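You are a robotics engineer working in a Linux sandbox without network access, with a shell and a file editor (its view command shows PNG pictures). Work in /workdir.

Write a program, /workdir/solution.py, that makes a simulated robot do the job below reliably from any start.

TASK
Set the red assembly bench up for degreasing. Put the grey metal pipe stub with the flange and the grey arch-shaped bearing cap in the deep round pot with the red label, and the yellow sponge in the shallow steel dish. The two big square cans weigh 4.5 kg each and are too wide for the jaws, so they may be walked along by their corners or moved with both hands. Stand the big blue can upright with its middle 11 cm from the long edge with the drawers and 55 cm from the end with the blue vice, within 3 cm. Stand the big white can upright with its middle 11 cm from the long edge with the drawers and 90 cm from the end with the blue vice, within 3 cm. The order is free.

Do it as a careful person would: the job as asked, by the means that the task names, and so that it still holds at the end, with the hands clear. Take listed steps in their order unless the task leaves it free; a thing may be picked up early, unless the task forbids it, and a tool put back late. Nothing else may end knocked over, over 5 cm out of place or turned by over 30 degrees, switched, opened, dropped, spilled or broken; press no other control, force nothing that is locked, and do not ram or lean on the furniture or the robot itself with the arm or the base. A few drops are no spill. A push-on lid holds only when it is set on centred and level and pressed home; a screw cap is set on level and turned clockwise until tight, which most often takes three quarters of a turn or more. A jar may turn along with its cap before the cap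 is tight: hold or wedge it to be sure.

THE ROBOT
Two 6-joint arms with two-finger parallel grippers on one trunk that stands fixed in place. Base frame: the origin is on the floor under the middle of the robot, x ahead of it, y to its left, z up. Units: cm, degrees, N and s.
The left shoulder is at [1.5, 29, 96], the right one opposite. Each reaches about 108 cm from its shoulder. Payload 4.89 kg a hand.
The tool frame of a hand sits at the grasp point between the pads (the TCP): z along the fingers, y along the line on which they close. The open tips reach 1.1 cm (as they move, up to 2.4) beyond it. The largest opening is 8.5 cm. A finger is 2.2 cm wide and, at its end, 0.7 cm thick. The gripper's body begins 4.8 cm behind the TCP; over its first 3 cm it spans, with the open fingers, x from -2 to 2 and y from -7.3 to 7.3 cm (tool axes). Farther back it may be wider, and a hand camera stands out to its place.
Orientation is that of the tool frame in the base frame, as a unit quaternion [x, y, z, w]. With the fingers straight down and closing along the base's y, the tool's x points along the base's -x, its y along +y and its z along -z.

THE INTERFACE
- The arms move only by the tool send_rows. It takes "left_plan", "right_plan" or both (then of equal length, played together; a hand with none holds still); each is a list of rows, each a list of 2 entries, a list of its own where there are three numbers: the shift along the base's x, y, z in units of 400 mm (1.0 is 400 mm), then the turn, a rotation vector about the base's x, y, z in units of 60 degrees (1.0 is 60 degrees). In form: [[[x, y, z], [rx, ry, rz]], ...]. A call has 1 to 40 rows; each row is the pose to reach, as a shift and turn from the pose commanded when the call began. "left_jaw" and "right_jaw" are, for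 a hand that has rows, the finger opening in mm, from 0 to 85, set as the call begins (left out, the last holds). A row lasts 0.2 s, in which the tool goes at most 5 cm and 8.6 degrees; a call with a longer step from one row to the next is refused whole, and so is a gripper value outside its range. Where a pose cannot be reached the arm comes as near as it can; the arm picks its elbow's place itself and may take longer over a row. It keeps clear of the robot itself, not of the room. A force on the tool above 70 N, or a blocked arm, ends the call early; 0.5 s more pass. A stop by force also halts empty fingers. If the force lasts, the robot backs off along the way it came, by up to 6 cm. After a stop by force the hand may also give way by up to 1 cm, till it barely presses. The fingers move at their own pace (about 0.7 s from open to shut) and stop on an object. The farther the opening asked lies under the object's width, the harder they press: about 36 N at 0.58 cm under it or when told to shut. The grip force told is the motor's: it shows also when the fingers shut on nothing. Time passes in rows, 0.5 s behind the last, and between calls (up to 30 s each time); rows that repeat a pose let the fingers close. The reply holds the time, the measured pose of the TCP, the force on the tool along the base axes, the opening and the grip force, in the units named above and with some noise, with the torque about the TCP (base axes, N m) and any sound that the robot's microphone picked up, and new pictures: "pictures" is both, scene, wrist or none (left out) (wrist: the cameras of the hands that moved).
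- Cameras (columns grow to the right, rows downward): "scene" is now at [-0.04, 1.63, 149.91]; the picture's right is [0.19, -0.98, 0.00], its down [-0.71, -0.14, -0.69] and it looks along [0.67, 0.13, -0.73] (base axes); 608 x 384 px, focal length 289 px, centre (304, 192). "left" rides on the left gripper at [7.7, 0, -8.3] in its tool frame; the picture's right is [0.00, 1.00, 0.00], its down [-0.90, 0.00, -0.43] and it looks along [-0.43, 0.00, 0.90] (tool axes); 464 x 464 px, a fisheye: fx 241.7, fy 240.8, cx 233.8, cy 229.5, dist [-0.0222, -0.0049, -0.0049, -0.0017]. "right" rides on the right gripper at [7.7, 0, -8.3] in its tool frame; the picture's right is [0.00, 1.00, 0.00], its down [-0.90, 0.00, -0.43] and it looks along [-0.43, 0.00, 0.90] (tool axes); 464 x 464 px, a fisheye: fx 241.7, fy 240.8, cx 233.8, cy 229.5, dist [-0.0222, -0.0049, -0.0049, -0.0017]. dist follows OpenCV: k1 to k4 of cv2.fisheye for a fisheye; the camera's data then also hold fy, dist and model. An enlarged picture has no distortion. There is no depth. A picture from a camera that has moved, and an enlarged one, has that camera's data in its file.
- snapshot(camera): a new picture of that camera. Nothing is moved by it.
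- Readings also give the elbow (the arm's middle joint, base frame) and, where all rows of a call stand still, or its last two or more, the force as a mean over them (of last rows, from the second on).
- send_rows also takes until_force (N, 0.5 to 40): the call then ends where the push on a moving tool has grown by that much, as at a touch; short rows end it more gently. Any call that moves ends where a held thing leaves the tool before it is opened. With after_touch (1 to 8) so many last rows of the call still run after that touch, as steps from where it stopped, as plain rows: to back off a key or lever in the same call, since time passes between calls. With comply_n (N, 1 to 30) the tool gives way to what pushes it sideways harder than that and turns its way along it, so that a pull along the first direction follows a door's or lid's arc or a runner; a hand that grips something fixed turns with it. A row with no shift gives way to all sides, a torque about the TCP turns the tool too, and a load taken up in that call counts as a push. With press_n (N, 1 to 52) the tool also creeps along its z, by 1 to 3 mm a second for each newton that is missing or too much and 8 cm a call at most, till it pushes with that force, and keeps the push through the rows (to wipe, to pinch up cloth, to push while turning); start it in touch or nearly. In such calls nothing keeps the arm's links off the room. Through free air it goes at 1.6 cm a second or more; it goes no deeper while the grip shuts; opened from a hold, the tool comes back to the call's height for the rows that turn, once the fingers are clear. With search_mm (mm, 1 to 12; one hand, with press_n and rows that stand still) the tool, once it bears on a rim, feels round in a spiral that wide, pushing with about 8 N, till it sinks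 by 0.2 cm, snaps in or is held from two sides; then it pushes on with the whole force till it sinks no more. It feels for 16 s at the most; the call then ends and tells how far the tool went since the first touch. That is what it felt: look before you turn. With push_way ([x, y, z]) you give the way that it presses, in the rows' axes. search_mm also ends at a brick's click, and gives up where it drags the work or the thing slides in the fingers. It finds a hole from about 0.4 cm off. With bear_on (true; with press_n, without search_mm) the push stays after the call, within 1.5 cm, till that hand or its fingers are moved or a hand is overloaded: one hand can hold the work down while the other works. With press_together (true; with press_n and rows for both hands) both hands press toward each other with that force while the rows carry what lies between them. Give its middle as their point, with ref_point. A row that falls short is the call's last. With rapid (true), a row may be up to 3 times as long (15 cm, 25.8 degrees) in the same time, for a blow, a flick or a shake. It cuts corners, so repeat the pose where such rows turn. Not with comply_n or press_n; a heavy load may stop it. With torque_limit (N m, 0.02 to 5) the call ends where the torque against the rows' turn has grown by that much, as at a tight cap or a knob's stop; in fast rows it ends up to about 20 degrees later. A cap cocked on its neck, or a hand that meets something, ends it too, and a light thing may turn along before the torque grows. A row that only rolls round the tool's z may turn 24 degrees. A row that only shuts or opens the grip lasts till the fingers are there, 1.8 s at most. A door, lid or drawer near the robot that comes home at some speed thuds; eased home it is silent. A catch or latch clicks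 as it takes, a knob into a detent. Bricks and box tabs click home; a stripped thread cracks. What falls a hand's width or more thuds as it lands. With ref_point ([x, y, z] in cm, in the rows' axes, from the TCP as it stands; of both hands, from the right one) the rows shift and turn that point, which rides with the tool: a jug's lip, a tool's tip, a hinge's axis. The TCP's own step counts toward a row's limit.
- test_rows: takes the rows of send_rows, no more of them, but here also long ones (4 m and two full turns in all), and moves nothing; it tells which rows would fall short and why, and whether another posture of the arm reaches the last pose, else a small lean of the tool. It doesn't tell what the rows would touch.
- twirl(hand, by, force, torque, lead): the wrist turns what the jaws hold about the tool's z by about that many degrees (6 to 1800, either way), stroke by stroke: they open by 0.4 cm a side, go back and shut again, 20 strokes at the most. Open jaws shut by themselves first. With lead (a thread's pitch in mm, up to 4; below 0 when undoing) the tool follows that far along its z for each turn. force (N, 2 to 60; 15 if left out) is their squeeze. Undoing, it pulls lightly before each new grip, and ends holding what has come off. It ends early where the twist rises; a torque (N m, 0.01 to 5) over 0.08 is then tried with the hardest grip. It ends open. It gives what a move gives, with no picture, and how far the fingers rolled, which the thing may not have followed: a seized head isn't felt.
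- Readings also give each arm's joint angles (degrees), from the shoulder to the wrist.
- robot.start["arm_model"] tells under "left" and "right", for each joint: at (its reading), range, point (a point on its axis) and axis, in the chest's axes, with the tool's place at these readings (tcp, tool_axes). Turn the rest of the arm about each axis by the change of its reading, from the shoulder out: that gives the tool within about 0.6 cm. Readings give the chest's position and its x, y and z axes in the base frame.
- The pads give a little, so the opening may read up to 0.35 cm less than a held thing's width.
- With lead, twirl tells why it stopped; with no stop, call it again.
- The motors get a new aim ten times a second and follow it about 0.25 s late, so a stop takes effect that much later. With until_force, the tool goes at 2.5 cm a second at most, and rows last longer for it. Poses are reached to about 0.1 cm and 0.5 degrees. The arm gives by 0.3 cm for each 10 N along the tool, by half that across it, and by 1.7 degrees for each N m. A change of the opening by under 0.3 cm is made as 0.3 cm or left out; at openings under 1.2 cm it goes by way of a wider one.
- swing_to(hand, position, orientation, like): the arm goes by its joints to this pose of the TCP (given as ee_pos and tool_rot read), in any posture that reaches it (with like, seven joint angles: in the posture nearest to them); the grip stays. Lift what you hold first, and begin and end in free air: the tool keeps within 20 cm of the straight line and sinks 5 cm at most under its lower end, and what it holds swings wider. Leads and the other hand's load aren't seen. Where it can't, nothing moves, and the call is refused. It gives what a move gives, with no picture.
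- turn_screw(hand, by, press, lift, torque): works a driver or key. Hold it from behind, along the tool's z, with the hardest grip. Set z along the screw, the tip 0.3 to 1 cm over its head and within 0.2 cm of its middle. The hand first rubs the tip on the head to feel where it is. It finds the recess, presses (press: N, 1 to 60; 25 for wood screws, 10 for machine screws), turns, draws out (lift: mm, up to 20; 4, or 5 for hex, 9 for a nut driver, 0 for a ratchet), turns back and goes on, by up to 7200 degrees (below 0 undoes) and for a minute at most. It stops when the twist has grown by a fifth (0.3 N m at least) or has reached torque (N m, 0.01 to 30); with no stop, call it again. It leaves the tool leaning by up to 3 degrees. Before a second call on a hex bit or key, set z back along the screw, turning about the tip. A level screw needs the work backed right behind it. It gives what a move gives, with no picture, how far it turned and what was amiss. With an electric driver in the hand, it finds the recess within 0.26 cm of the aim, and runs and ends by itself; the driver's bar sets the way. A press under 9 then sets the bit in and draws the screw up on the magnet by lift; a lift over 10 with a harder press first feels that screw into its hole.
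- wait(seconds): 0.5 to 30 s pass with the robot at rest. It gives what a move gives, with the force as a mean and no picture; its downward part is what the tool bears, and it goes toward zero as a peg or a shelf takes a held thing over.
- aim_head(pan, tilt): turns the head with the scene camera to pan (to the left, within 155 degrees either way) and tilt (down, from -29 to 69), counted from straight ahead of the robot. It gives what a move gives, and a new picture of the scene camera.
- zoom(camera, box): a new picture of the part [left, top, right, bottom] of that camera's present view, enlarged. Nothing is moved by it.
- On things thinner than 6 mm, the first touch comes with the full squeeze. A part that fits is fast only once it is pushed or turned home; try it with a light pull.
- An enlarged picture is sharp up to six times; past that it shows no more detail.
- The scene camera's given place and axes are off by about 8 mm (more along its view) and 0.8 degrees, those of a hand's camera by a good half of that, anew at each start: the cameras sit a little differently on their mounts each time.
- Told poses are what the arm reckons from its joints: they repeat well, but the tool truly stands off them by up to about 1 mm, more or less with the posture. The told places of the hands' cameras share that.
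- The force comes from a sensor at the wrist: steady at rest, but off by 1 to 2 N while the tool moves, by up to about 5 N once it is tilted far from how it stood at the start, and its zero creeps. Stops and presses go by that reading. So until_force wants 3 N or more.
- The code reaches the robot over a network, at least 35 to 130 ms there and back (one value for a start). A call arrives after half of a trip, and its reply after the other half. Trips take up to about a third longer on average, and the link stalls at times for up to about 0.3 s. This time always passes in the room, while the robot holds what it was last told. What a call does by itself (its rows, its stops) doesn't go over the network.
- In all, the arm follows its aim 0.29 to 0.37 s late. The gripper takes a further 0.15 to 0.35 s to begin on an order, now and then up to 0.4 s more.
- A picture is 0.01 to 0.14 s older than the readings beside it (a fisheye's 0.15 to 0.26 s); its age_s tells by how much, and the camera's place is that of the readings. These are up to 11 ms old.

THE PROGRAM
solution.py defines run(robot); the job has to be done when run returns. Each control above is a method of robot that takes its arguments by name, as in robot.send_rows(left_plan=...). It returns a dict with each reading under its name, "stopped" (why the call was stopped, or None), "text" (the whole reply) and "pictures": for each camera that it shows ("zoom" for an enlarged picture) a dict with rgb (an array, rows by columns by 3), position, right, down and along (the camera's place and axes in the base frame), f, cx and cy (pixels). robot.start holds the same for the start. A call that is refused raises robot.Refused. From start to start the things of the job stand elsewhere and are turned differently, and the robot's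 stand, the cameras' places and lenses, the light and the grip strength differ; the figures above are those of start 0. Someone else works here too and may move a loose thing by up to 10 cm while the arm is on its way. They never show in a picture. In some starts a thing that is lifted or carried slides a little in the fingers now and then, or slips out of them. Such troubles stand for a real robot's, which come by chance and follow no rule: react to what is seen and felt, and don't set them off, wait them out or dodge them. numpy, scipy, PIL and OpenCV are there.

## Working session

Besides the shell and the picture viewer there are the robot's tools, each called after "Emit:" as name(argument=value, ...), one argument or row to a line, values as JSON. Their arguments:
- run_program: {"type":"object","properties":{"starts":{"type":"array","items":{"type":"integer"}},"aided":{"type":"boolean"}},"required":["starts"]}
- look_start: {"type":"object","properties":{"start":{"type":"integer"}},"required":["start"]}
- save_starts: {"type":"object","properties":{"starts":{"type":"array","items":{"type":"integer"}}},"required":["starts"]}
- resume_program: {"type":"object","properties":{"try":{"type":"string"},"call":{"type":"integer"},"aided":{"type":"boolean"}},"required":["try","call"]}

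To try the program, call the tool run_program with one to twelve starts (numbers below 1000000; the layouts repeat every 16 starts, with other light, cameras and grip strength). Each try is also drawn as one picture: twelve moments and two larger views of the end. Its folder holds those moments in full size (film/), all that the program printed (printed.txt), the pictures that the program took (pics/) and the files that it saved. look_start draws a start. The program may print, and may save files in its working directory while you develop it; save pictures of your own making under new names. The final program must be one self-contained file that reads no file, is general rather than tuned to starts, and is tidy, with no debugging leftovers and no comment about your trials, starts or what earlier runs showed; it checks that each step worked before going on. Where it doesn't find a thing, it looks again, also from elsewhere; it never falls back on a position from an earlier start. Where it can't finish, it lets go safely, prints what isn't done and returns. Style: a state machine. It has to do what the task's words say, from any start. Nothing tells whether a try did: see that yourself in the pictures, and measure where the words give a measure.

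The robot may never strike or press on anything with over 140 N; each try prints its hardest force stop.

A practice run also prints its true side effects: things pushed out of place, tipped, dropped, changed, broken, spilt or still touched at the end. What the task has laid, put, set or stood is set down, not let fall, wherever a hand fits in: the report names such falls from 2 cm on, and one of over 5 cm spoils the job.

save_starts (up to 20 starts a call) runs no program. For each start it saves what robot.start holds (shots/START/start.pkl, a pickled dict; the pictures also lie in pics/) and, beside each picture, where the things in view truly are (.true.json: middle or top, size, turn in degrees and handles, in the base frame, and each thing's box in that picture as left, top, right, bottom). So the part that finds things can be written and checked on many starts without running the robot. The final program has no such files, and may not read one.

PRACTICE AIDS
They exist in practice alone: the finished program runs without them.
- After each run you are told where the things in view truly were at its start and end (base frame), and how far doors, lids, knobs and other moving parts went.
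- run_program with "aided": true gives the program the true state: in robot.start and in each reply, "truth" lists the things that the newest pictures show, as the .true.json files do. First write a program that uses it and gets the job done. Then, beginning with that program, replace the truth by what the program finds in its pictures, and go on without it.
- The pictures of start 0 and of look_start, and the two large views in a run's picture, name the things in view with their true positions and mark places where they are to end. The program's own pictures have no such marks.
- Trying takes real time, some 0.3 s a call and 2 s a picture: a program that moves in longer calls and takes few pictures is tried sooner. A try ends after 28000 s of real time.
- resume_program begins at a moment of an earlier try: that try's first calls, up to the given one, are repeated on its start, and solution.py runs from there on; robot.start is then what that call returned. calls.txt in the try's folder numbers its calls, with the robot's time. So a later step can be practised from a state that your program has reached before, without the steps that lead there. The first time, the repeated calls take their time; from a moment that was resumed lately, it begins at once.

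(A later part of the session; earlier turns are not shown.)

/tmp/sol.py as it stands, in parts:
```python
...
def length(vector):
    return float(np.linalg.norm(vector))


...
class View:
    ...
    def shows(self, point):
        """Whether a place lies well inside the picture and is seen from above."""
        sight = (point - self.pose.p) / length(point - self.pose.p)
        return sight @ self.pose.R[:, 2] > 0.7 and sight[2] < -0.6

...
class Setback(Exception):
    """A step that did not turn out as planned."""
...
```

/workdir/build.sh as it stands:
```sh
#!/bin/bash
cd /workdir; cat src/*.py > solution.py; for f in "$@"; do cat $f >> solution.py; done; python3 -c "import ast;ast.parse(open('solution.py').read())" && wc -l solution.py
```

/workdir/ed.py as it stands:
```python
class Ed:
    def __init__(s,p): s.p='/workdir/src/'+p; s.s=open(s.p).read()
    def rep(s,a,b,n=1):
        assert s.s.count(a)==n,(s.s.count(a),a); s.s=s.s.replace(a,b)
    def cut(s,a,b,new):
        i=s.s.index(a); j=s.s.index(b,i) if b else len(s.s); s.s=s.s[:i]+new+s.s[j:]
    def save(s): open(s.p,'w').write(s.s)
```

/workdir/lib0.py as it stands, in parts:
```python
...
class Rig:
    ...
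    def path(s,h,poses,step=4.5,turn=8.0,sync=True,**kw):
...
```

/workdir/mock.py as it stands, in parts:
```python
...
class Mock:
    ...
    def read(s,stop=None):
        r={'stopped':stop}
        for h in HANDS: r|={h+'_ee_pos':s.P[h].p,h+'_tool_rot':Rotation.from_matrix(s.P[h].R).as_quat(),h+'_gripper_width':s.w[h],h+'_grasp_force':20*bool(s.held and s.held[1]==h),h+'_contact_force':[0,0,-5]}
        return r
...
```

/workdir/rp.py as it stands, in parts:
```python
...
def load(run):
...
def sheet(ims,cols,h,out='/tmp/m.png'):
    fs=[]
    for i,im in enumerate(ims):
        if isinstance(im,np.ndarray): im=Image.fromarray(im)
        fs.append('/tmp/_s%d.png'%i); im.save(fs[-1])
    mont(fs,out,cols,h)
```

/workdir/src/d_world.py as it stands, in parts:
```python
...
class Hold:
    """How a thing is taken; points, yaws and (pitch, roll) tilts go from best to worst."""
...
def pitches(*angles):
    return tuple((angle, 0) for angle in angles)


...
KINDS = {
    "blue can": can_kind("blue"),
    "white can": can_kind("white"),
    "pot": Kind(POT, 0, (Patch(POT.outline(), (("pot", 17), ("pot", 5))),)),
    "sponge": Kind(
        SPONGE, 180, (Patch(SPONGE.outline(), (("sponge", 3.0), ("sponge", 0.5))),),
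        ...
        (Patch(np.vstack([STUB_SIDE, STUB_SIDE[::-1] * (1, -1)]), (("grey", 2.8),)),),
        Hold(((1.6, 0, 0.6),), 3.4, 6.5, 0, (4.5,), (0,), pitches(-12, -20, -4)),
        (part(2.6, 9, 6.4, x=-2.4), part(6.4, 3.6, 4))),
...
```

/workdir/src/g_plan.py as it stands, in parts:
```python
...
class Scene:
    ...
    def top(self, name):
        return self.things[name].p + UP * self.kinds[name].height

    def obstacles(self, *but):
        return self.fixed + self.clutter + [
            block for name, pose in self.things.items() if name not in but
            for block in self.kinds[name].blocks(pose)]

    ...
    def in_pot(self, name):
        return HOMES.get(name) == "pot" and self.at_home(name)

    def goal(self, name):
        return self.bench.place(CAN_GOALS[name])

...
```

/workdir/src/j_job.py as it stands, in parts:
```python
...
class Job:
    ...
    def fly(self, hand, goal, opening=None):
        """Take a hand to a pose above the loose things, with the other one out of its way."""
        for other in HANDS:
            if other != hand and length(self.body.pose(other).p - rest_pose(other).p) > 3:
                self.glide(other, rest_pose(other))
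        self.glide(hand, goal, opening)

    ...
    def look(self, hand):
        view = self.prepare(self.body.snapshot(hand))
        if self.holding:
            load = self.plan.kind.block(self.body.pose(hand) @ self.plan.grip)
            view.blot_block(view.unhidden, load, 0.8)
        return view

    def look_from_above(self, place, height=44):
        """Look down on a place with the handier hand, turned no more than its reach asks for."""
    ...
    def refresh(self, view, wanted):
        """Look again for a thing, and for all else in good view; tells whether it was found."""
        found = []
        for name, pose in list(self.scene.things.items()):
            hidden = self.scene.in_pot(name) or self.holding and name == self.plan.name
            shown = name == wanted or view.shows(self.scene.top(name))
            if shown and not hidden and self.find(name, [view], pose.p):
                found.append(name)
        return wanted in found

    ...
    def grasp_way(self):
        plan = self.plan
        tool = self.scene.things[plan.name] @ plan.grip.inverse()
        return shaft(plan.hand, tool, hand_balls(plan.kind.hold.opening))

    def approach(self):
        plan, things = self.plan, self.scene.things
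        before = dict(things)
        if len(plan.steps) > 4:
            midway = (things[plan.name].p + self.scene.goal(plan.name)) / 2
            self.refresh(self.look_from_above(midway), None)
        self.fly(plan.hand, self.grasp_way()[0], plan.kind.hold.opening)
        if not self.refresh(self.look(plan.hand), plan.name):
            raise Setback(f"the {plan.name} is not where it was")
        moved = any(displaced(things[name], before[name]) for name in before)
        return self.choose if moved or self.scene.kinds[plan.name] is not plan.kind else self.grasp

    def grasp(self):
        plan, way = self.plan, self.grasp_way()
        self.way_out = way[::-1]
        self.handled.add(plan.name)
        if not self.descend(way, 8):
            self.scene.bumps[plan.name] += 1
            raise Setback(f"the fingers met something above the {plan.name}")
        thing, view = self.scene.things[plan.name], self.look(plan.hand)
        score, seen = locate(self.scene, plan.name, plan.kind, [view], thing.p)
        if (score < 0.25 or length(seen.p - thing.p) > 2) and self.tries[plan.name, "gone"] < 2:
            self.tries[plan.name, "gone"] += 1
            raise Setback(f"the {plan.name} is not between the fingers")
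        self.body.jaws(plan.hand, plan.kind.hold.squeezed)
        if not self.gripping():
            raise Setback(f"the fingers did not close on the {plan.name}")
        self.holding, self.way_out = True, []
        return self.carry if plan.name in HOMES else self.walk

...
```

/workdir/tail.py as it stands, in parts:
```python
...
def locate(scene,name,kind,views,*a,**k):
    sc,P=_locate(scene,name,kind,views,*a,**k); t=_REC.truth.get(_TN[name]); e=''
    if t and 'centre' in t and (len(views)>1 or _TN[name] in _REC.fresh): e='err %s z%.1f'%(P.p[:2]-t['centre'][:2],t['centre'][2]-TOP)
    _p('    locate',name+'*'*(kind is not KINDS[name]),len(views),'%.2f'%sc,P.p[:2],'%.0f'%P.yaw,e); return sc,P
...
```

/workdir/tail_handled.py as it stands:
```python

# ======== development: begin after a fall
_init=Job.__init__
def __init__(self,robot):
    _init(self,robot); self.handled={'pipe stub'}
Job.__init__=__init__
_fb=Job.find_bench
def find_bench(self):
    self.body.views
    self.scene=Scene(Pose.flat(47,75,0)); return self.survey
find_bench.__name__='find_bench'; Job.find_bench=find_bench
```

View /tmp/m.png

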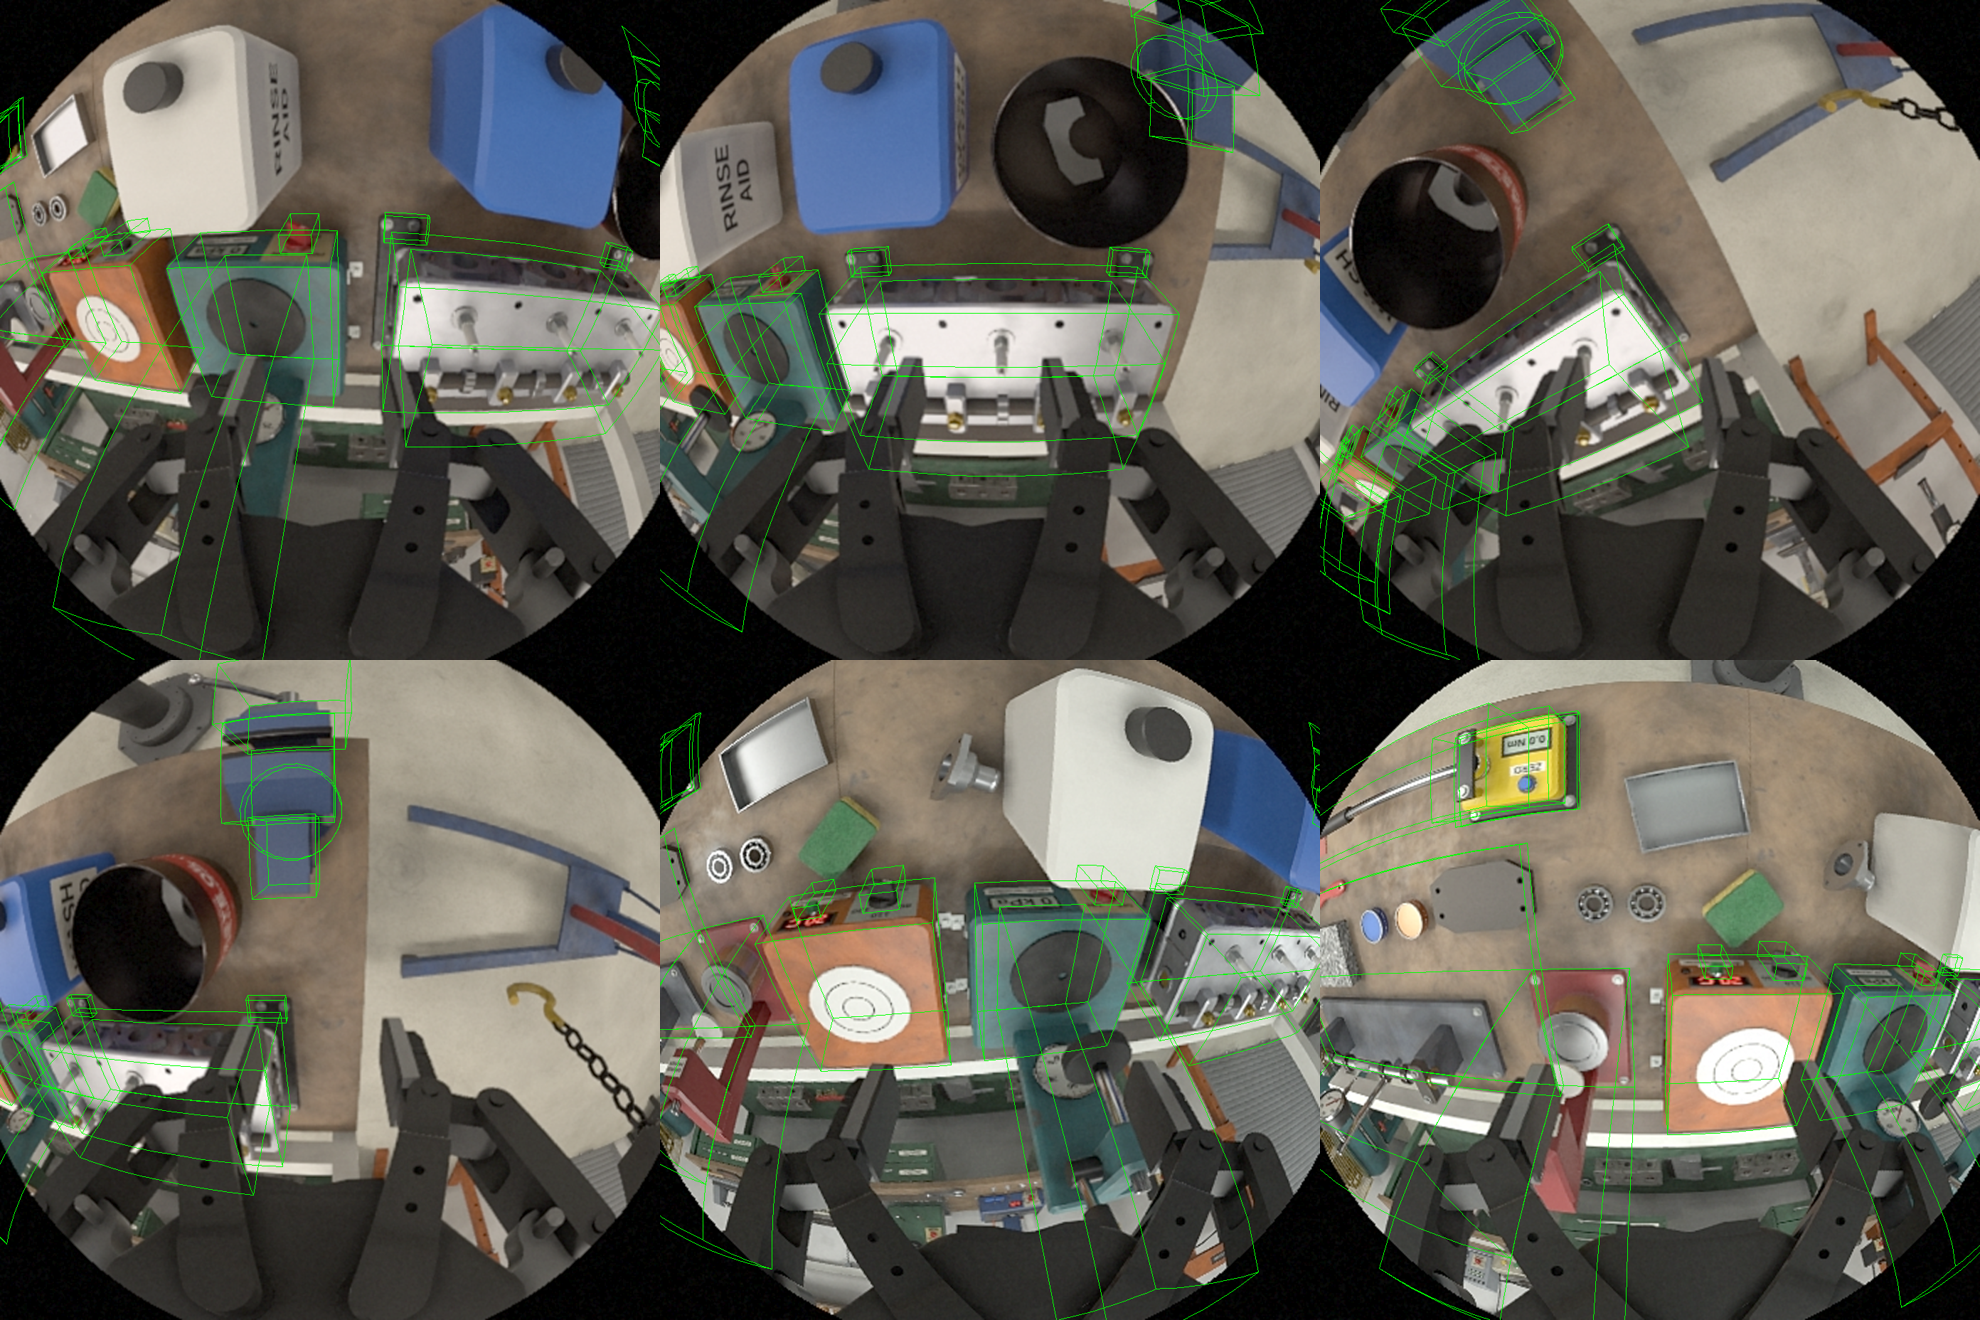

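```bash
cd /workdir && OMP_NUM_THREADS=1 NP=2 timeout 550 python3 mock.py 0 0:1 2>&1 | tail -20; ./build.sh tail.py tail_handled.py
```

```text
failed 0 of 16 rows over cans [   2. 1022.]
1671 solution.py
```

Emit:
resume_program(
  try="019_start112",
  call=60,
  aided=true,
)

```text
start 112: the program ran to its end; ended at 813 s after 326 calls; force stops 0; side effects: none; picture: runs/025_start112/film.png
truly, at the start (base frame, cm): greasy water outlet middle [60.8, -14.2, 91.0], turned 91.0 degrees; waste oil pot middle [71.0, 49.0, 96.5], turned -169.0 degrees; greasy main cap middle [51.4, 22.4, 89.1], turned -18.0 degrees; sponge middle [79.3, -25.6, 89.6]; nut dish middle [65.8, -33.3, 89.2], turned 102.0 degrees; wash fluid can middle [68.4, 30.5, 99.7], turned -180.0 degrees; assembly bench top top [82.0, -25.0, 88.0], turned -90.0 degrees; rinse aid can middle [70.9, 1.5, 99.7], turned -180.0 degrees
truly, at the end (base frame, cm): greasy water outlet middle [72.3, -9.3, 90.5], turned 149.0 degrees; waste oil pot middle [71.0, 49.0, 96.5], turned -169.0 degrees; greasy main cap middle [70.2, 49.8, 89.5], turned 20.0 degrees; sponge middle [65.9, -32.9, 89.9]; nut dish middle [65.6, -33.3, 89.2], turned 103.0 degrees; wash fluid can middle [58.1, 20.1, 99.7], turned -164.0 degrees; assembly bench top top [82.0, -25.0, 88.0], turned -90.0 degrees; rinse aid can middle [57.9, -15.2, 99.7], turned -99.0 degrees; blue vice screw middle [43.7, 63.5, 96.1], turned to 864.0 degrees (shut 0.0, open 5760.0)
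truly, parts that move: blanking clamp lever turns from 0 (shut) to 90 (open) degrees: 0 at the start, 0 to 0 on the way, 0 at the end; vacuum tester clamp slides from 0 (shut) to 71 (open) mm: 0 at the start, 0 to 0 on the way, 0 at the end; sprung blanking pad slides from 0 (shut) to 9 (open) mm: -0 at the start, -0 to -0 on the way, -0 at the end; heater setting dial turns from 0 (shut) to 120 (open) degrees: 0 at the start, 0 to 0 on the way, 0 at the end; vacuum pump switch turns from 0 (shut) to 90 (open) degrees: 0 at the start, 0 to 0 on the way, 0 at the end; blue vice jaw slides from 0 (shut) to 80 (open) mm: 12 at the start, 12 to 12 on the way, 12 at the end; blue vice screw turns from 0 (shut) to 5760 (open) degrees: 864 at the start, 864 to 864 on the way, 864 at the end; torque zero key slides from 0 (shut) to 4 (open) mm: -0 at the start, -0 to -0 on the way, -0 at the end
approach: the pipe stub is not where it was
approach: the pipe stub is not where it was
approach: the pipe stub is not where it was
approach: the pipe stub is not where it was
approach: the pipe stub is not where it was
grasp: the pipe stub is not between the fingers
approach: the pipe stub is not where it was
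approach: the pipe stub is not where it was
approach: the pipe stub is not where it was
approach: the pipe stub is not where it was
grasp: the pipe stub is not between the fingers
approach: the pipe stub is not where it was
approach: the pipe stub is not where it was
grasp: the fingers did not close on the pipe stub
approach: the pipe stub is not where it was
Not done: the bearing cap.
Not done: the pipe stub.
```

```bash
cd /workdir; grep -n 'STATE\|pipe stub\|plan\|!!\|#' runs/025_start112/trace.txt | cut -c1-170 | grep -v snapshot | sed -n 20,120p
```

```text
37:  #28 t214 r n9  [76.7, -37.18, 125.76] F [-0.2, -0.1, -0.2] T [0.01, -0.03, 0.0] w 8.51 0.0 
45:    locate pipe stub 12 0.35 [ 78.48 -46.93] 54 err [  5.88 -37.73] z2.6
46:    locate pipe stub* 12 0.62 [72.55 -9.  ] 68 err [-0.05  0.2 ] z2.6
48:STATE choose 
49:    plan sponge right False () cpu 0.5
50:STATE approach sponge
51:  #30 t220 r n9 {'right_jaw': 85.0} [77.52, -23.65, 116.81] F [-0.4, -0.9, -1.2] T [0.11, -0.14, 0.02] w 8.51 0.1 
55:STATE grasp sponge
56:  #32 t231 r n26 {'until_force': 8} [77.4, -23.76, 91.71] F [-0.3, -0.8, -1.1] T [0.09, -0.11, 0.03] w 8.51 0.2 
59:  #34 t234 r n3 {'right_jaw': 44.0} [77.4, -23.74, 91.87] F [-1.4, -0.9, 1.7] T [0.06, -0.15, 0.0] w 4.59 5.7 
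60:STATE carry sponge
61:  #35 t239 r n24  [59.49, -34.61, 120.06] F [-0.1, -0.5, -0.8] T [0.04, -0.07, 0.01] w 4.51 3.4 
64:  #37 t241 r n4  [65.01, -30.24, 118.3] F [-0.3, -0.7, -0.8] T [0.05, -0.1, 0.02] w 4.51 4.1 
65:STATE set_down sponge
66:  #38 t252 r n27 {'until_force': 6} [65.03, -30.34, 92.89] F [-0.1, -0.6, -0.3] T [0.05, -0.06, 0.01] w 4.51 3.7 
67:  #39 t254 r n5 {'until_force': 4} [65.05, -30.28, 92.16] F [-0.5, -1.0, 2.9] T [0.03, -0.17, 0.02] w 4.59 5.0 
68:STATE release sponge
69:  #40 t256 r n3 {'right_jaw': 72.0} [65.0, -30.31, 91.99] F [-0.4, -0.5, -0.8] T [0.04, -0.14, 0.02] w 7.2 0.0 
70:  #41 t256 r n1  [65.02, -30.31, 93.32] F [-0.4, -0.7, -0.9] T [0.05, -0.12, 0.02] w 7.2 0.0 
71:  #42 t258 r n3 {'right_jaw': 85.0} [65.02, -30.31, 93.32] F [-0.5, -0.8, -1.0] T [0.06, -0.14, 0.03] w 8.51 0.1 
72:  #43 t259 r n1  [65.03, -30.32, 94.63] F [-0.4, -0.5, -1.1] T [0.02, -0.12, 0.02] w 8.51 0.0 
73:  #44 t263 r n13  [64.96, -30.28, 118.23] F [-0.3, -0.8, -1.2] T [0.07, -0.13, 0.02] w 8.51 0.0 
74:STATE inspect sponge
75:  #45 t264 r n5  [66.99, -40.59, 123.72] F [-0.3, 0.0, 0.2] T [0.0, -0.03, -0.01] w 8.51 0.0 
79:STATE choose sponge
80:    plan blue can left False [[0.0, 0.0], [-1.0, 30.0], [-1.0, 30.0], [-1.0, 12.0], [1.0, -30.0], [1.0, -30.0], [-1.0, 6.0]] cpu 1.8
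81:STATE approach blue can
82:  #47 t270 r n12  [32.03, -52.0, 134.01] F [-0.3, -0.2, -0.4] T [0.05, -0.05, 0.0] w 8.51 0.1 
83:  #48 t273 l n15  [70.37, 27.82, 123.69] F [-0.6, 1.4, 0.3] T [-0.21, -0.09, 0.02] w 4.51 0.1 
87:  #50 t276 l n5 {'left_jaw': 75.0} [63.89, 30.54, 116.08] F [-1.0, -0.9, -0.9] T [0.15, -0.17, 0.04] w 7.53 0.0 
91:STATE grasp blue can
92:  #52 t278 l n5 {'until_force': 8} [63.97, 30.47, 111.6] F [-0.7, -0.4, -0.3] T [0.05, -0.13, 0.01] w 7.53 0.2 
95:  #54 t281 l n3 {'left_jaw': 0} [63.96, 30.55, 111.63] F [-1.7, 3.3, -0.7] T [-0.14, -0.15, -0.07] w 3.89 24.6 
96:STATE walk blue can
97:  #55 t283 l n6  [65.34, 30.45, 111.63] F [-10.6, 1.2, -6.7] T [0.06, 0.06, 0.01] w 3.89 24.6 
98:  #56 t288 l n19  [63.91, 23.85, 111.85] F [0.0, -9.6, -10.5] T [0.18, -0.03, -0.43] w 3.89 24.6 
99:  #57 t292 l n19  [65.68, 17.8, 112.05] F [6.9, -5.7, -4.3] T [-0.04, 0.19, -0.34] w 3.89 24.9 
100:  #58 t296 l n13  [67.26, 15.66, 112.12] F [7.8, -5.5, -4.5] T [-0.07, 0.02, -0.39] w 3.89 24.9 
101:  #59 t300 l n19  [60.31, 16.59, 112.12] F [-9.8, 2.0, -4.4] T [0.0, 0.13, 0.18] w 3.84 24.5 
102:  #60 t302 l n5  [59.69, 15.8, 112.0] F [9.5, 11.1, 10.2] T [0.21, -0.25, 0.06] w 3.84 25.0 
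103:STATE release blue can
104:  #61 t305 l n3 {'left_jaw': 75.0} [59.69, 15.79, 111.99] F [-1.1, 0.5, 0.5] T [-0.05, -0.16, -0.03] w 7.56 0.0 
105:  #62 t306 l n1  [59.43, 15.39, 112.86] F [-1.1, 0.0, -0.8] T [-0.01, -0.19, -0.03] w 7.56 0.1 
106:  #63 t307 l n3  [59.64, 15.85, 116.07] F [-0.4, 1.4, -0.6] T [-0.18, -0.1, -0.05] w 7.56 0.0 
107:STATE inspect blue can
108:  #64 t309 l n6  [68.68, 23.38, 123.73] F [-0.5, 0.4, 0.3] T [-0.06, -0.09, 0.0] w 7.56 0.0 
112:STATE choose blue can
113:    plan blue can left False [[0.0, 0.0], [1.0, -30.0], [-1.0, 6.0]] cpu 1.8
114:STATE approach blue can
115:  #66 t313 l n6 {'left_jaw': 75.0} [59.2, 15.39, 116.16] F [-1.6, 0.5, -0.6] T [-0.06, -0.25, -0.03] w 7.56 0.2 
118:STATE grasp blue can
119:  #68 t316 l n6 {'until_force': 8} [59.3, 15.49, 111.54] F [-1.5, 0.2, 0.1] T [-0.03, -0.22, -0.02] w 7.56 0.0 
122:  #70 t319 l n3 {'left_jaw': 0} [59.3, 15.47, 111.54] F [-0.4, -1.0, 0.3] T [0.02, -0.21, -0.1] w 3.89 24.9 
123:STATE walk blue can
124:  #71 t321 l n6  [60.39, 16.4, 111.56] F [-7.4, -4.4, -15.3] T [-0.11, -0.09, 0.03] w 3.89 24.9 
125:  #72 t325 l n19  [55.4, 20.73, 111.91] F [-2.1, 8.2, -12.5] T [-0.11, -0.02, 0.45] w 3.89 25.1 
126:  #73 t328 l n11  [55.03, 19.16, 111.91] F [-3.1, -0.5, -11.4] T [0.17, -0.01, 0.11] w 3.89 24.8 
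127:  #74 t330 l n5  [53.93, 18.86, 111.89] F [12.6, 3.2, 0.8] T [-0.08, -0.33, -0.04] w 3.89 25.0 
128:STATE release blue can
129:  #75 t333 l n3 {'left_jaw': 75.0} [53.93, 18.86, 111.9] F [-0.4, -0.4, -1.2] T [0.09, -0.12, 0.02] w 7.56 0.2 
130:  #76 t334 l n1  [53.47, 18.77, 112.81] F [-1.0, 0.6, -0.7] T [-0.08, -0.17, -0.02] w 7.56 0.0 
131:  #77 t335 l n3  [53.93, 18.87, 116.17] F [-0.8, 0.5, -1.2] T [-0.03, -0.16, -0.03] w 7.56 0.1 
132:STATE inspect blue can
133:  #78 t337 l n5  [65.34, 21.87, 123.68] F [0.0, 0.4, -0.1] T [-0.04, 0.01, 0.0] w 7.56 0.0 
138:    locate pipe stub 1 0.23 [78.67  4.32] 123 err [ 6.07 13.52] z2.6
139:    locate pipe stub* 1 0.29 [64.88 -5.16] 9 err [-7.72  4.04] z2.6
140:STATE choose blue can
141:STATE review 
142:  #80 t342 l n11  [78.87, 52.78, 123.74] F [-0.7, -0.2, 0.1] T [0.04, -0.09, 0.0] w 7.56 0.0 
145:  #82 t345 l n11  [65.59, 21.88, 123.64] F [-0.5, 0.3, 0.3] T [-0.04, -0.06, 0.0] w 7.56 0.0 
150:    locate pipe stub 1 0.23 [78.33  4.43] 126 err [ 5.73 13.63] z2.6
151:    locate pipe stub* 1 0.29 [64.86 -5.04] 8 err [-7.74  4.16] z2.6
152:  #84 t348 l n8  [78.27, 3.35, 123.71] F [-0.7, -0.5, -2.5] T [0.02, -0.21, 0.04] w 7.56 0.2 
155:    locate pipe stub 1 0.19 [ 73.08 -12.42] 179 err [ 0.48 -3.22] z2.6
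156:    locate pipe stub* 1 0.31 [ 85.31 -19.94] -117 err [ 12.71 -10.74] z2.6
157:  #86 t353 l n21  [32.06, 51.99, 134.04] F [-0.9, 0.5, 0.6] T [-0.06, -0.14, 0.0] w 7.56 0.1 
158:  #87 t357 r n14  [72.79, -35.96, 123.61] F [-0.7, -0.4, -0.2] T [0.07, -0.11, 0.01] w 8.51 0.0 
162:    locate pipe stub 1 0.47 [71.93 -7.74] 95 err [-0.67  1.46] z2.6
163:    locate pipe stub* 1 0.52 [71.27 -9.34] 149 err [-1.33 -0.14] z2.6
164:STATE survey 
165:  #89 t361 r n14  [32.0, -51.98, 134.04] F [-0.3, -0.6, -0.6] T [0.1, -0.03, 0.01] w 8.51 0.0 
166:  #90 t365 l n17  [61.23, 5.3, 125.68] F [-0.6, 0.2, 0.1] T [-0.02, -0.09, 0.02] w 7.56 0.1 
168:  #92 t368 l n12  [57.1, 6.65, 125.72] F [-0.3, -0.1, -0.3] T [0.01, -0.06, 0.0] w 7.56 0.1 
169:  #93 t371 l n7  [55.07, 7.26, 125.8] F [-0.2, 0.0, -0.3] T [0.01, -0.04, 0.0] w 7.56 0.1 
171:  #95 t373 l n9  [61.25, 24.47, 125.62] F [-0.6, -0.2, 0.0] T [0.01, -0.11, 0.01] w 7.56 0.1 
173:  #97 t377 l n12  [61.33, 61.35, 125.68] F [-0.6, -0.1, 0.0] T [0.01, -0.1, -0.01] w 7.56 0.0 
175:  #99 t380 l n11  [32.02, 51.97, 133.99] F [-0.1, 0.1, 0.3] T [0.01, -0.02, -0.01] w 7.56 0.0 
176:  #100 t385 r n20  [61.21, 5.24, 125.65] F [-0.6, -0.6, -0.6] T [0.1, -0.1, -0.01] w 8.51 0.0 
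178:  #102 t388 r n12  [61.39, -31.52, 125.72] F [-0.2, -0.2, -0.5] T [0.03, -0.03, 0.01] w 8.51 0.0 
185:    locate pipe stub 6 0.43 [73.14 -9.91] 149 err [ 0.54 -0.71] z2.6
186:    locate pipe stub* 6 0.58 [72.  -9.6] -178 err [-0.6 -0.4] z2.6
187:  #104 t393 r n12  [31.97, -51.93, 134.0] F [-0.6, -0.5, -0.3] T [0.08, -0.08, 0.0] w 8.51 0.0 
188:  #105 t397 l n19  [78.67, 14.87, 125.65] F [-0.4, -1.4, -1.7] T [0.18, -0.13, 0.05] w 7.56 0.0 
190:  #107 t400 l n9  [78.65, 39.97, 125.76] F [-1.5, -1.1, -1.0] T [0.17, -0.23, 0.01] w 7.56 0.0 
192:  #109 t403 l n9  [79.72, 65.08, 125.69] F [-1.6, -0.6, -0.9] T [0.08, -0.28, 0.0] w 7.56 0.1 
194:  #111 t405 l n6  [68.68, 69.85, 125.75] F [0.2, -0.1, 0.1] T [0.01, 0.01, 0.0] w 7.56 0.1 
196:  #113 t408 l n13  [31.98, 51.98, 133.92] F [0.1, -0.4, 0.6] T [0.07, 0.01, -0.01] w 7.56 0.1 
197:  #114 t413 r n20  [78.68, -10.09, 125.71] F [-0.9, -0.9, -1.9] T [0.15, -0.24, 0.02] w 8.51 0.1 
199:  #116 t416 r n9  [76.71, -37.16, 125.71] F [-0.8, -0.7, -0.6] T [0.09, -0.12, 0.0] w 8.51 0.0 
206:    locate pipe stub 12 0.35 [ 78.09 -38.19] 144 err [  5.49 -28.99] z2.6
207:    locate pipe stub* 12 0.62 [72.6  -9.16] 68 err [0.   0.04] z2.6
```

```bash
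cd /workdir && grep -n 'STATE [acgr]\|pipe stub\|plan\|!!' runs/025_start112/trace.txt | cut -c1-150 | grep -v 'locate pipe stub [0-9]' | awk -F: '$1>207' | head -110
```

```text
209:STATE choose 
210:    plan pipe stub right True () cpu 0.2
211:STATE approach pipe stub
215:    locate pipe stub* 1 0.54 [72.13 -9.32] 51 err [-0.47 -0.12] z2.6
216:  !! Setback('the pipe stub is not where it was')
217:STATE recover pipe stub
219:STATE inspect pipe stub
224:    locate pipe stub* 1 0.72 [72.5 -9.1] 65 err [-0.1  0.1] z2.6
225:STATE choose pipe stub
226:    plan white can right False [[0.0, 0.0], [1.0, -12.0], [-1.0, -12.0], [1.0, -18.0], [-1.0, 30.0], [-1.0, 30.0], [1.0, -18.0], [-1.0, 24.0], [1.
227:STATE approach white can
232:    locate pipe stub* 1 0.73 [72.65 -9.03] 69 err [0.05 0.17] z2.6
237:    locate pipe stub* 1 0.79 [72.73 -9.18] 75 err [0.13 0.02] z2.6
238:STATE choose white can
239:    plan pipe stub right True () cpu 0.2
240:STATE approach pipe stub
244:    locate pipe stub* 1 0.56 [72.16 -9.27] 53 err [-0.44 -0.07] z2.6
245:  !! Setback('the pipe stub is not where it was')
246:STATE recover pipe stub
248:STATE inspect pipe stub
253:    locate pipe stub* 1 0.71 [72.55 -9.07] 65 err [-0.05  0.13] z2.6
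254:STATE choose pipe stub
255:    plan white can right False [[0.0, 0.0], [1.0, -18.0], [-1.0, -18.0], [1.0, -12.0], [-1.0, 30.0], [-1.0, 12.0], [-1.0, 30.0], [1.0, -18.0], [-1
256:STATE approach white can
261:    locate pipe stub* 1 0.75 [72.7  -8.99] 69 err [0.1  0.21] z2.6
266:    locate pipe stub* 1 0.73 [72.81 -9.03] 74 err [0.21 0.17] z2.6
267:STATE grasp white can
277:STATE release white can
285:STATE choose white can
286:    plan pipe stub right True () cpu 0.2
287:STATE approach pipe stub
291:    locate pipe stub* 1 0.56 [72.41 -9.1 ] 59 err [-0.19  0.1 ] z2.6
292:STATE choose pipe stub
293:    plan pipe stub right True () cpu 0.1
294:STATE approach pipe stub
298:    locate pipe stub* 1 0.56 [72.41 -9.1 ] 59 err [-0.19  0.1 ] z2.6
299:  !! Setback('the pipe stub is not where it was')
300:STATE recover pipe stub
302:STATE inspect pipe stub
307:    locate pipe stub* 1 0.69 [72.57 -9.05] 65 err [-0.03  0.15] z2.6
308:STATE choose pipe stub
309:    plan pipe stub right True () cpu 0.2
310:STATE approach pipe stub
314:    locate pipe stub* 1 0.55 [72.41 -9.1 ] 57 err [-0.19  0.1 ] z2.6
315:  !! Setback('the pipe stub is not where it was')
316:STATE recover pipe stub
318:STATE inspect pipe stub
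323:    locate pipe stub* 1 0.72 [72.57 -9.05] 65 err [-0.03  0.15] z2.6
324:STATE choose pipe stub
325:    plan pipe stub right True () cpu 0.2
326:STATE approach pipe stub
330:    locate pipe stub* 1 0.55 [72.41 -9.1 ] 57 err [-0.19  0.1 ] z2.6
331:  !! Setback('the pipe stub is not where it was')
332:STATE recover pipe stub
334:STATE inspect pipe stub
339:    locate pipe stub* 1 0.73 [72.57 -9.05] 66 err [-0.03  0.15] z2.6
340:STATE choose pipe stub
341:    plan pipe stub right True () cpu 0.2
342:STATE approach pipe stub
346:    locate pipe stub* 1 0.56 [72.41 -9.1 ] 57 err [-0.19  0.1 ] z2.6
347:STATE grasp pipe stub
350:    locate pipe stub* 1 0.47 [ 70.51 -10.53] 129 err [-2.09 -1.33] z2.6
351:  !! Setback('the pipe stub is not between the fingers')
352:STATE recover pipe stub
355:STATE inspect pipe stub
360:    locate pipe stub* 1 0.69 [72.57 -9.05] 66 err [-0.03  0.15] z2.6
361:STATE choose pipe stub
362:    plan pipe stub right True () cpu 0.2
363:STATE approach pipe stub
367:    locate pipe stub* 1 0.56 [72.41 -9.1 ] 57 err [-0.19  0.1 ] z2.6
368:  !! Setback('the pipe stub is not where it was')
369:STATE recover pipe stub
371:STATE inspect pipe stub
376:    locate pipe stub* 1 0.71 [72.57 -9.05] 65 err [-0.03  0.15] z2.6
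377:STATE choose pipe stub
378:    plan pipe stub right True () cpu 0.2
379:STATE approach pipe stub
383:    locate pipe stub* 1 0.56 [72.41 -9.1 ] 57 err [-0.19  0.1 ] z2.6
384:  !! Setback('the pipe stub is not where it was')
385:STATE recover pipe stub
387:STATE inspect pipe stub
392:    locate pipe stub* 1 0.70 [72.52 -9.16] 65 err [-0.08  0.04] z2.6
393:STATE choose pipe stub
394:    plan pipe stub right True () cpu 0.2
395:STATE approach pipe stub
399:    locate pipe stub* 1 0.55 [72.42 -9.09] 56 err [-0.18  0.11] z2.6
400:  !! Setback('the pipe stub is not where it was')
401:STATE recover pipe stub
403:STATE inspect pipe stub
408:    locate pipe stub* 1 0.71 [72.57 -9.05] 65 err [-0.03  0.15] z2.6
409:STATE choose pipe stub
410:    plan pipe stub right True () cpu 0.2
411:STATE approach pipe stub
415:    locate pipe stub* 1 0.56 [72.3  -9.05] 57 err [-0.3   0.15] z2.6
416:  !! Setback('the pipe stub is not where it was')
417:STATE recover pipe stub
419:STATE inspect pipe stub
424:    locate pipe stub* 1 0.73 [72.57 -9.05] 66 err [-0.03  0.15] z2.6
425:STATE choose pipe stub
426:    plan pipe stub right True () cpu 0.2
427:STATE approach pipe stub
431:    locate pipe stub* 1 0.57 [72.41 -9.1 ] 57 err [-0.19  0.1 ] z2.6
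432:STATE grasp pipe stub
435:    locate pipe stub* 1 0.45 [ 70.41 -10.6 ] 126 err [-2.19 -1.4 ] z2.6
436:  !! Setback('the pipe stub is not between the fingers')
437:STATE recover pipe stub
440:STATE inspect pipe stub
445:    locate pipe stub* 1 0.69 [72.57 -9.05] 65 err [-0.03  0.15] z2.6
446:STATE choose pipe stub
447:    plan pipe stub right True () cpu 0.1
```

```bash
cd /workdir && n=$(grep -n 'did not close' runs/025_start112/trace.txt | cut -d: -f1); sed -n $((n-14)),$((n+12))p runs/025_start112/trace.txt | cut -c1-190; cat > /tmp/e4.py <<E
import sys; sys.path.insert(0,'/workdir')
from rp import *
B,V,T,out=load('025_start112')
txt=open('/workdir/runs/025_start112/trace.txt').read().split('\n')
n=[int(re.findall(r'#(\d+)',l)[0]) for l in txt[$n-14:$n+12] if 'snapshot' in l]
print(n)
sheet([V[i].rgb for i in n],3,600)
E
python3 /tmp/e4.py
```

```text
    locate pipe stub 1 0.45 [72.05 -8.93] 8 err [-0.55  0.27] z2.6
    locate pipe stub* 1 0.71 [72.57 -9.05] 65 err [-0.03  0.15] z2.6
STATE choose pipe stub
    plan pipe stub right True () cpu 0.2
STATE approach pipe stub
  #211 t568 r n4 {'right_jaw': 65.0} [73.05, -8.05, 116.56] F [-1.3, 0.0, -1.2] T [0.06, -0.2, -0.03] w 6.52 0.0 
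  #212 snapshot {'camera': 'right'}
    locate pipe stub 1 0.42 [72.09 -8.17] 93 err [-0.51  1.03] z2.6
    locate pipe stub* 1 0.56 [72.41 -9.1 ] 57 err [-0.19  0.1 ] z2.6
STATE grasp pipe stub
  #213 t579 r n26 {'until_force': 8} [73.03, -8.13, 91.02] F [-1.4, -0.3, -1.8] T [0.11, -0.24, -0.02] w 6.52 0.2 
  #214 snapshot {'camera': 'right'}
    locate pipe stub* 1 0.47 [ 70.51 -10.53] 129 err [-2.09 -1.33] z2.6
  #215 t581 r n3 {'right_jaw': 0} [73.08, -8.15, 91.13] F [-0.2, 0.3, 0.8] T [0.05, -0.14, 0.0] w 4.79 23.5 
  !! Setback('the fingers did not close on the pipe stub')
STATE recover pipe stub
  #216 t583 r n3 {'right_jaw': 53.9} [73.04, -8.17, 91.08] F [-1.2, -0.7, -1.4] T [0.14, -0.19, -0.02] w 5.43 0.0 
  #217 t586 r n13  [73.02, -8.15, 116.47] F [-0.9, -0.6, -1.7] T [0.16, -0.17, -0.02] w 5.43 0.1 
STATE inspect pipe stub
  #218 t588 r n4  [76.64, -2.66, 123.67] F [-1.2, -0.7, -2.0] T [0.13, -0.25, 0.01] w 5.43 0.2 
  #219 snapshot {'camera': 'right'}
    locate white can 1 0.75 [72.15  5.94] -28 err [-0.05  0.24] z11.7
    locate pipe stub 1 0.42 [71.55 -8.7 ] 6 err [-0.65  0.3 ] z2.5
    locate pipe stub* 1 0.67 [72.13 -8.94] 63 err [-0.07  0.06] z2.5
STATE choose pipe stub
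    plan pipe stub right True () cpu 0.1
STATE approach pipe stub
[212, 214, 219]
```

View /tmp/m.png

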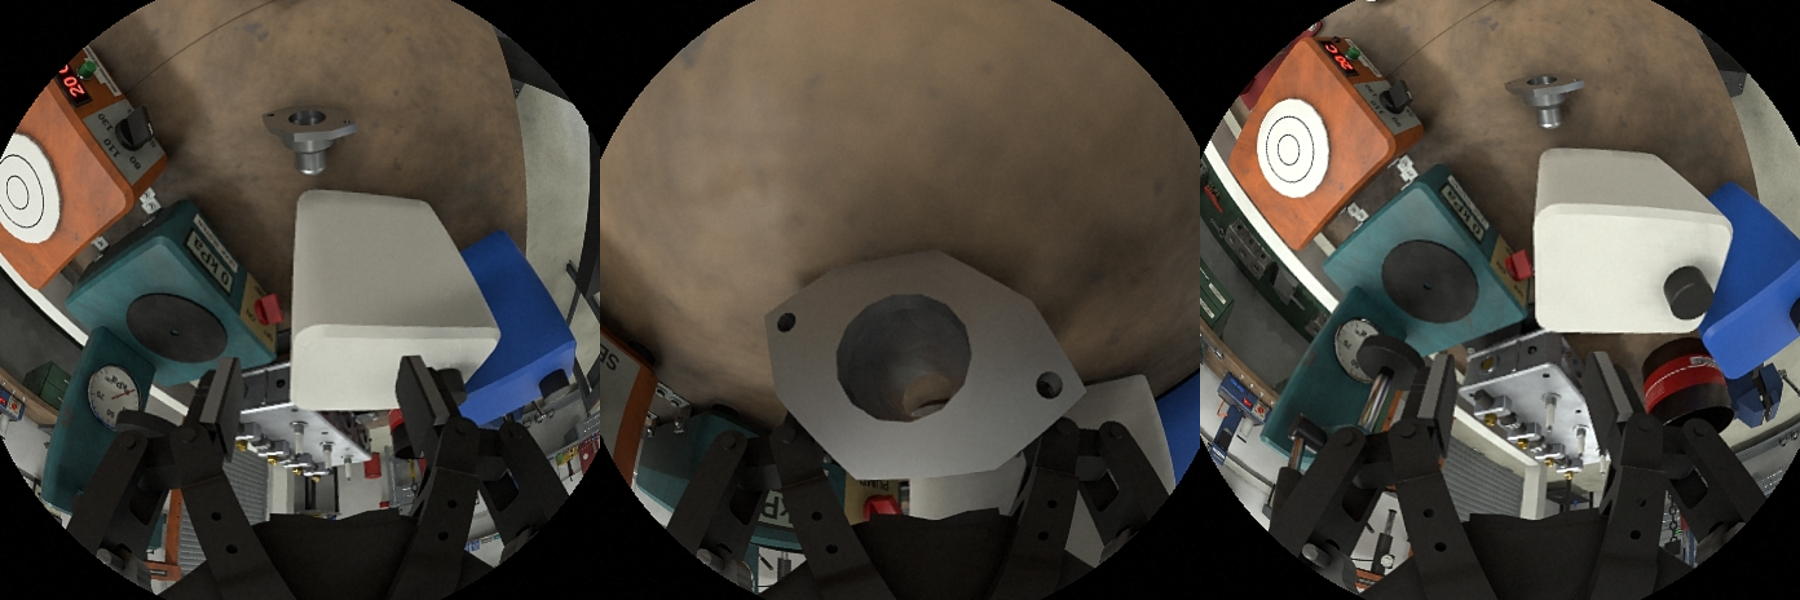

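```bash
cd /workdir && python3 - <<'E'
from ed import Ed
e=Ed('d_world.py')
e.rep("Hold(((1.6, 0, 0.6),), 3.4, 6.5, 0, (4.5,), (0,), pitches(-12, -20, -4)),","Hold(((2.2, 0, 0.5),), 3.4, 6.5, 0, (4.5,), (0, 180), pitches(-4, -12, -20)),")
e.save()
e=Ed('g_plan.py')
e.rep("""    def obstacles(self, *but):""","""    def fallen(self, name):
        return self.kinds[name] is not KINDS[name]

    def obstacles(self, *but):""")
e.save()
e=Ed('j_job.py')
e.rep("""        for name, pose in list(self.scene.things.items()):
            hidden = self.scene.in_pot(name) or self.holding and name == self.plan.name
            shown = name == wanted or view.shows(self.scene.top(name))
""","""        for name, pose in list(scene.things.items()):
            hidden = scene.in_pot(name) or self.holding and name == self.plan.name
            shown = name == wanted or view.shows(scene.top(name)) and not scene.fallen(name)
""")
e.rep('''tells whether it was found."""
        found = []
''','''tells whether it was found."""
        scene, found = self.scene, []
''')
e.rep("""        before = dict(things)
        if len(plan.steps) > 4:
            midway = (things[plan.name].p + self.scene.goal(plan.name)) / 2
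            self.refresh(self.look_from_above(midway), None)
        self.fly(plan.hand, self.grasp_way()[0], plan.kind.hold.opening)
        if not self.refresh(self.look(plan.hand), plan.name):
""","""        before, view = dict(things), None
        if len(plan.steps) > 4:
            midway = (things[plan.name].p + self.scene.goal(plan.name)) / 2
            self.refresh(self.look_from_above(midway), None)
        if self.scene.fallen(plan.name):     # its outline is then plain only from straight above
            view = self.look_from_above(things[plan.name].p)
        self.fly(plan.hand, self.grasp_way()[0], plan.kind.hold.opening)
        if not self.refresh(view or self.look(plan.hand), plan.name):
""")
e.rep("""        thing, view = self.scene.things[plan.name], self.look(plan.hand)
        score, seen = locate(self.scene, plan.name, plan.kind, [view], thing.p)
        if (score < 0.25 or length(seen.p - thing.p) > 2) and self.tries[plan.name, "gone"] < 2:
            self.tries[plan.name, "gone"] += 1
            raise Setback(f"the {plan.name} is not between the fingers")
""","""        if self.tries[plan.name, "gone"] < 2 and not self.scene.fallen(plan.name):
            thing, view = self.scene.things[plan.name], self.look(plan.hand)
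            score, seen = locate(self.scene, plan.name, plan.kind, [view], thing.p)
            if score < 0.25 or length(seen.p - thing.p) > 2:
                self.tries[plan.name, "gone"] += 1
                raise Setback(f"the {plan.name} is not between the fingers")
""")
e.save()
E
./build.sh tail.py tail_handled.py; grep -n 'snapshot\|send_rows' runs/025_start112/calls.txt | sed -n 262,284p | cut -c1-120; tail -3 runs/025_start112/calls.txt | cut -c1-150
```

```text
1677 solution.py
262:262 556.3 s snapshot
263:263 558.2 s send_rows
264:264 559.8 s send_rows
265:265 559.9 s snapshot
266:266 561.9 s send_rows
267:267 562.0 s snapshot
268:268 563.9 s send_rows
269:269 565.5 s send_rows
270:270 565.6 s snapshot
271:271 567.6 s send_rows
272:272 567.7 s snapshot
273:273 578.8 s send_rows
274:274 578.9 s snapshot
275:275 580.9 s send_rows
276:276 582.7 s send_rows
277:277 586.1 s send_rows
278:278 587.7 s send_rows
279:279 587.8 s snapshot
280:280 589.8 s send_rows
281:281 589.9 s snapshot
282:282 591.8 s send_rows
283:283 593.4 s send_rows
284:284 593.5 s snapshot
384 809.2 s send_rows
385 809.3 s snapshot
386 813.1 s send_rows
```

Emit:
resume_program(
  try="025_start112",
  call=269,
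  aided=true,
)

```text
start 112: the program ran to its end; ended at 1134 s after 245 calls; force stops 0; side effects: none; picture: runs/026_start112/film.png
truly, at the start (base frame, cm): greasy water outlet middle [60.8, -14.2, 91.0], turned 91.0 degrees; waste oil pot middle [71.0, 49.0, 96.5], turned -169.0 degrees; greasy main cap middle [51.4, 22.4, 89.1], turned -18.0 degrees; sponge middle [79.3, -25.6, 89.6]; nut dish middle [65.8, -33.3, 89.2], turned 102.0 degrees; wash fluid can middle [68.4, 30.5, 99.7], turned -180.0 degrees; assembly bench top top [82.0, -25.0, 88.0], turned -90.0 degrees; rinse aid can middle [70.9, 1.5, 99.7], turned -180.0 degrees
truly, at the end (base frame, cm): greasy water outlet middle [70.4, 48.3, 93.6], turned -146.0 degrees; waste oil pot middle [71.0, 49.0, 96.5], turned -169.0 degrees; sponge middle [64.0, -35.3, 89.9]; nut dish middle [63.9, -35.8, 89.2], turned 120.0 degrees; wash fluid can middle [58.3, 20.1, 99.7], turned -165.0 degrees; assembly bench top top [82.0, -25.0, 88.0], turned -90.0 degrees; rinse aid can middle [58.5, -15.0, 99.7], turned -162.0 degrees; blue vice screw middle [43.7, 63.5, 96.1], turned to 864.0 degrees (shut 0.0, open 5760.0)
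truly, parts that move: blanking clamp lever turns from 0 (shut) to 90 (open) degrees: 0 at the start, 0 to 0 on the way, 0 at the end; vacuum tester clamp slides from 0 (shut) to 71 (open) mm: 0 at the start, 0 to 0 on the way, 0 at the end; sprung blanking pad slides from 0 (shut) to 9 (open) mm: -0 at the start, -0 to -0 on the way, -0 at the end; heater setting dial turns from 0 (shut) to 120 (open) degrees: 0 at the start, 0 to 0 on the way, 0 at the end; torque zero key slides from 0 (shut) to 4 (open) mm: -0 at the start, -0 to -0 on the way, -0 at the end; packer lever turns from 0 (shut) to 80 (open) degrees: -0 at the start, -0 to -0 on the way, -0 at the end; bearing packer cone slides from 0 (shut) to 62 (open) mm: -0 at the start, -0 to -0 on the way, -0 at the end; crane hook turns from -60 (shut) to 60 (open) degrees: 15 at the start, 15 to 15 on the way, 15 at the end
carry: stopped in row 6 (left hand): the held thing left the tool; the commanded pose is now the measured one
walk: stopped in row 17 (right hand): the held thing left the tool; the commanded pose is now the measured one
Not done: the bearing cap.
```

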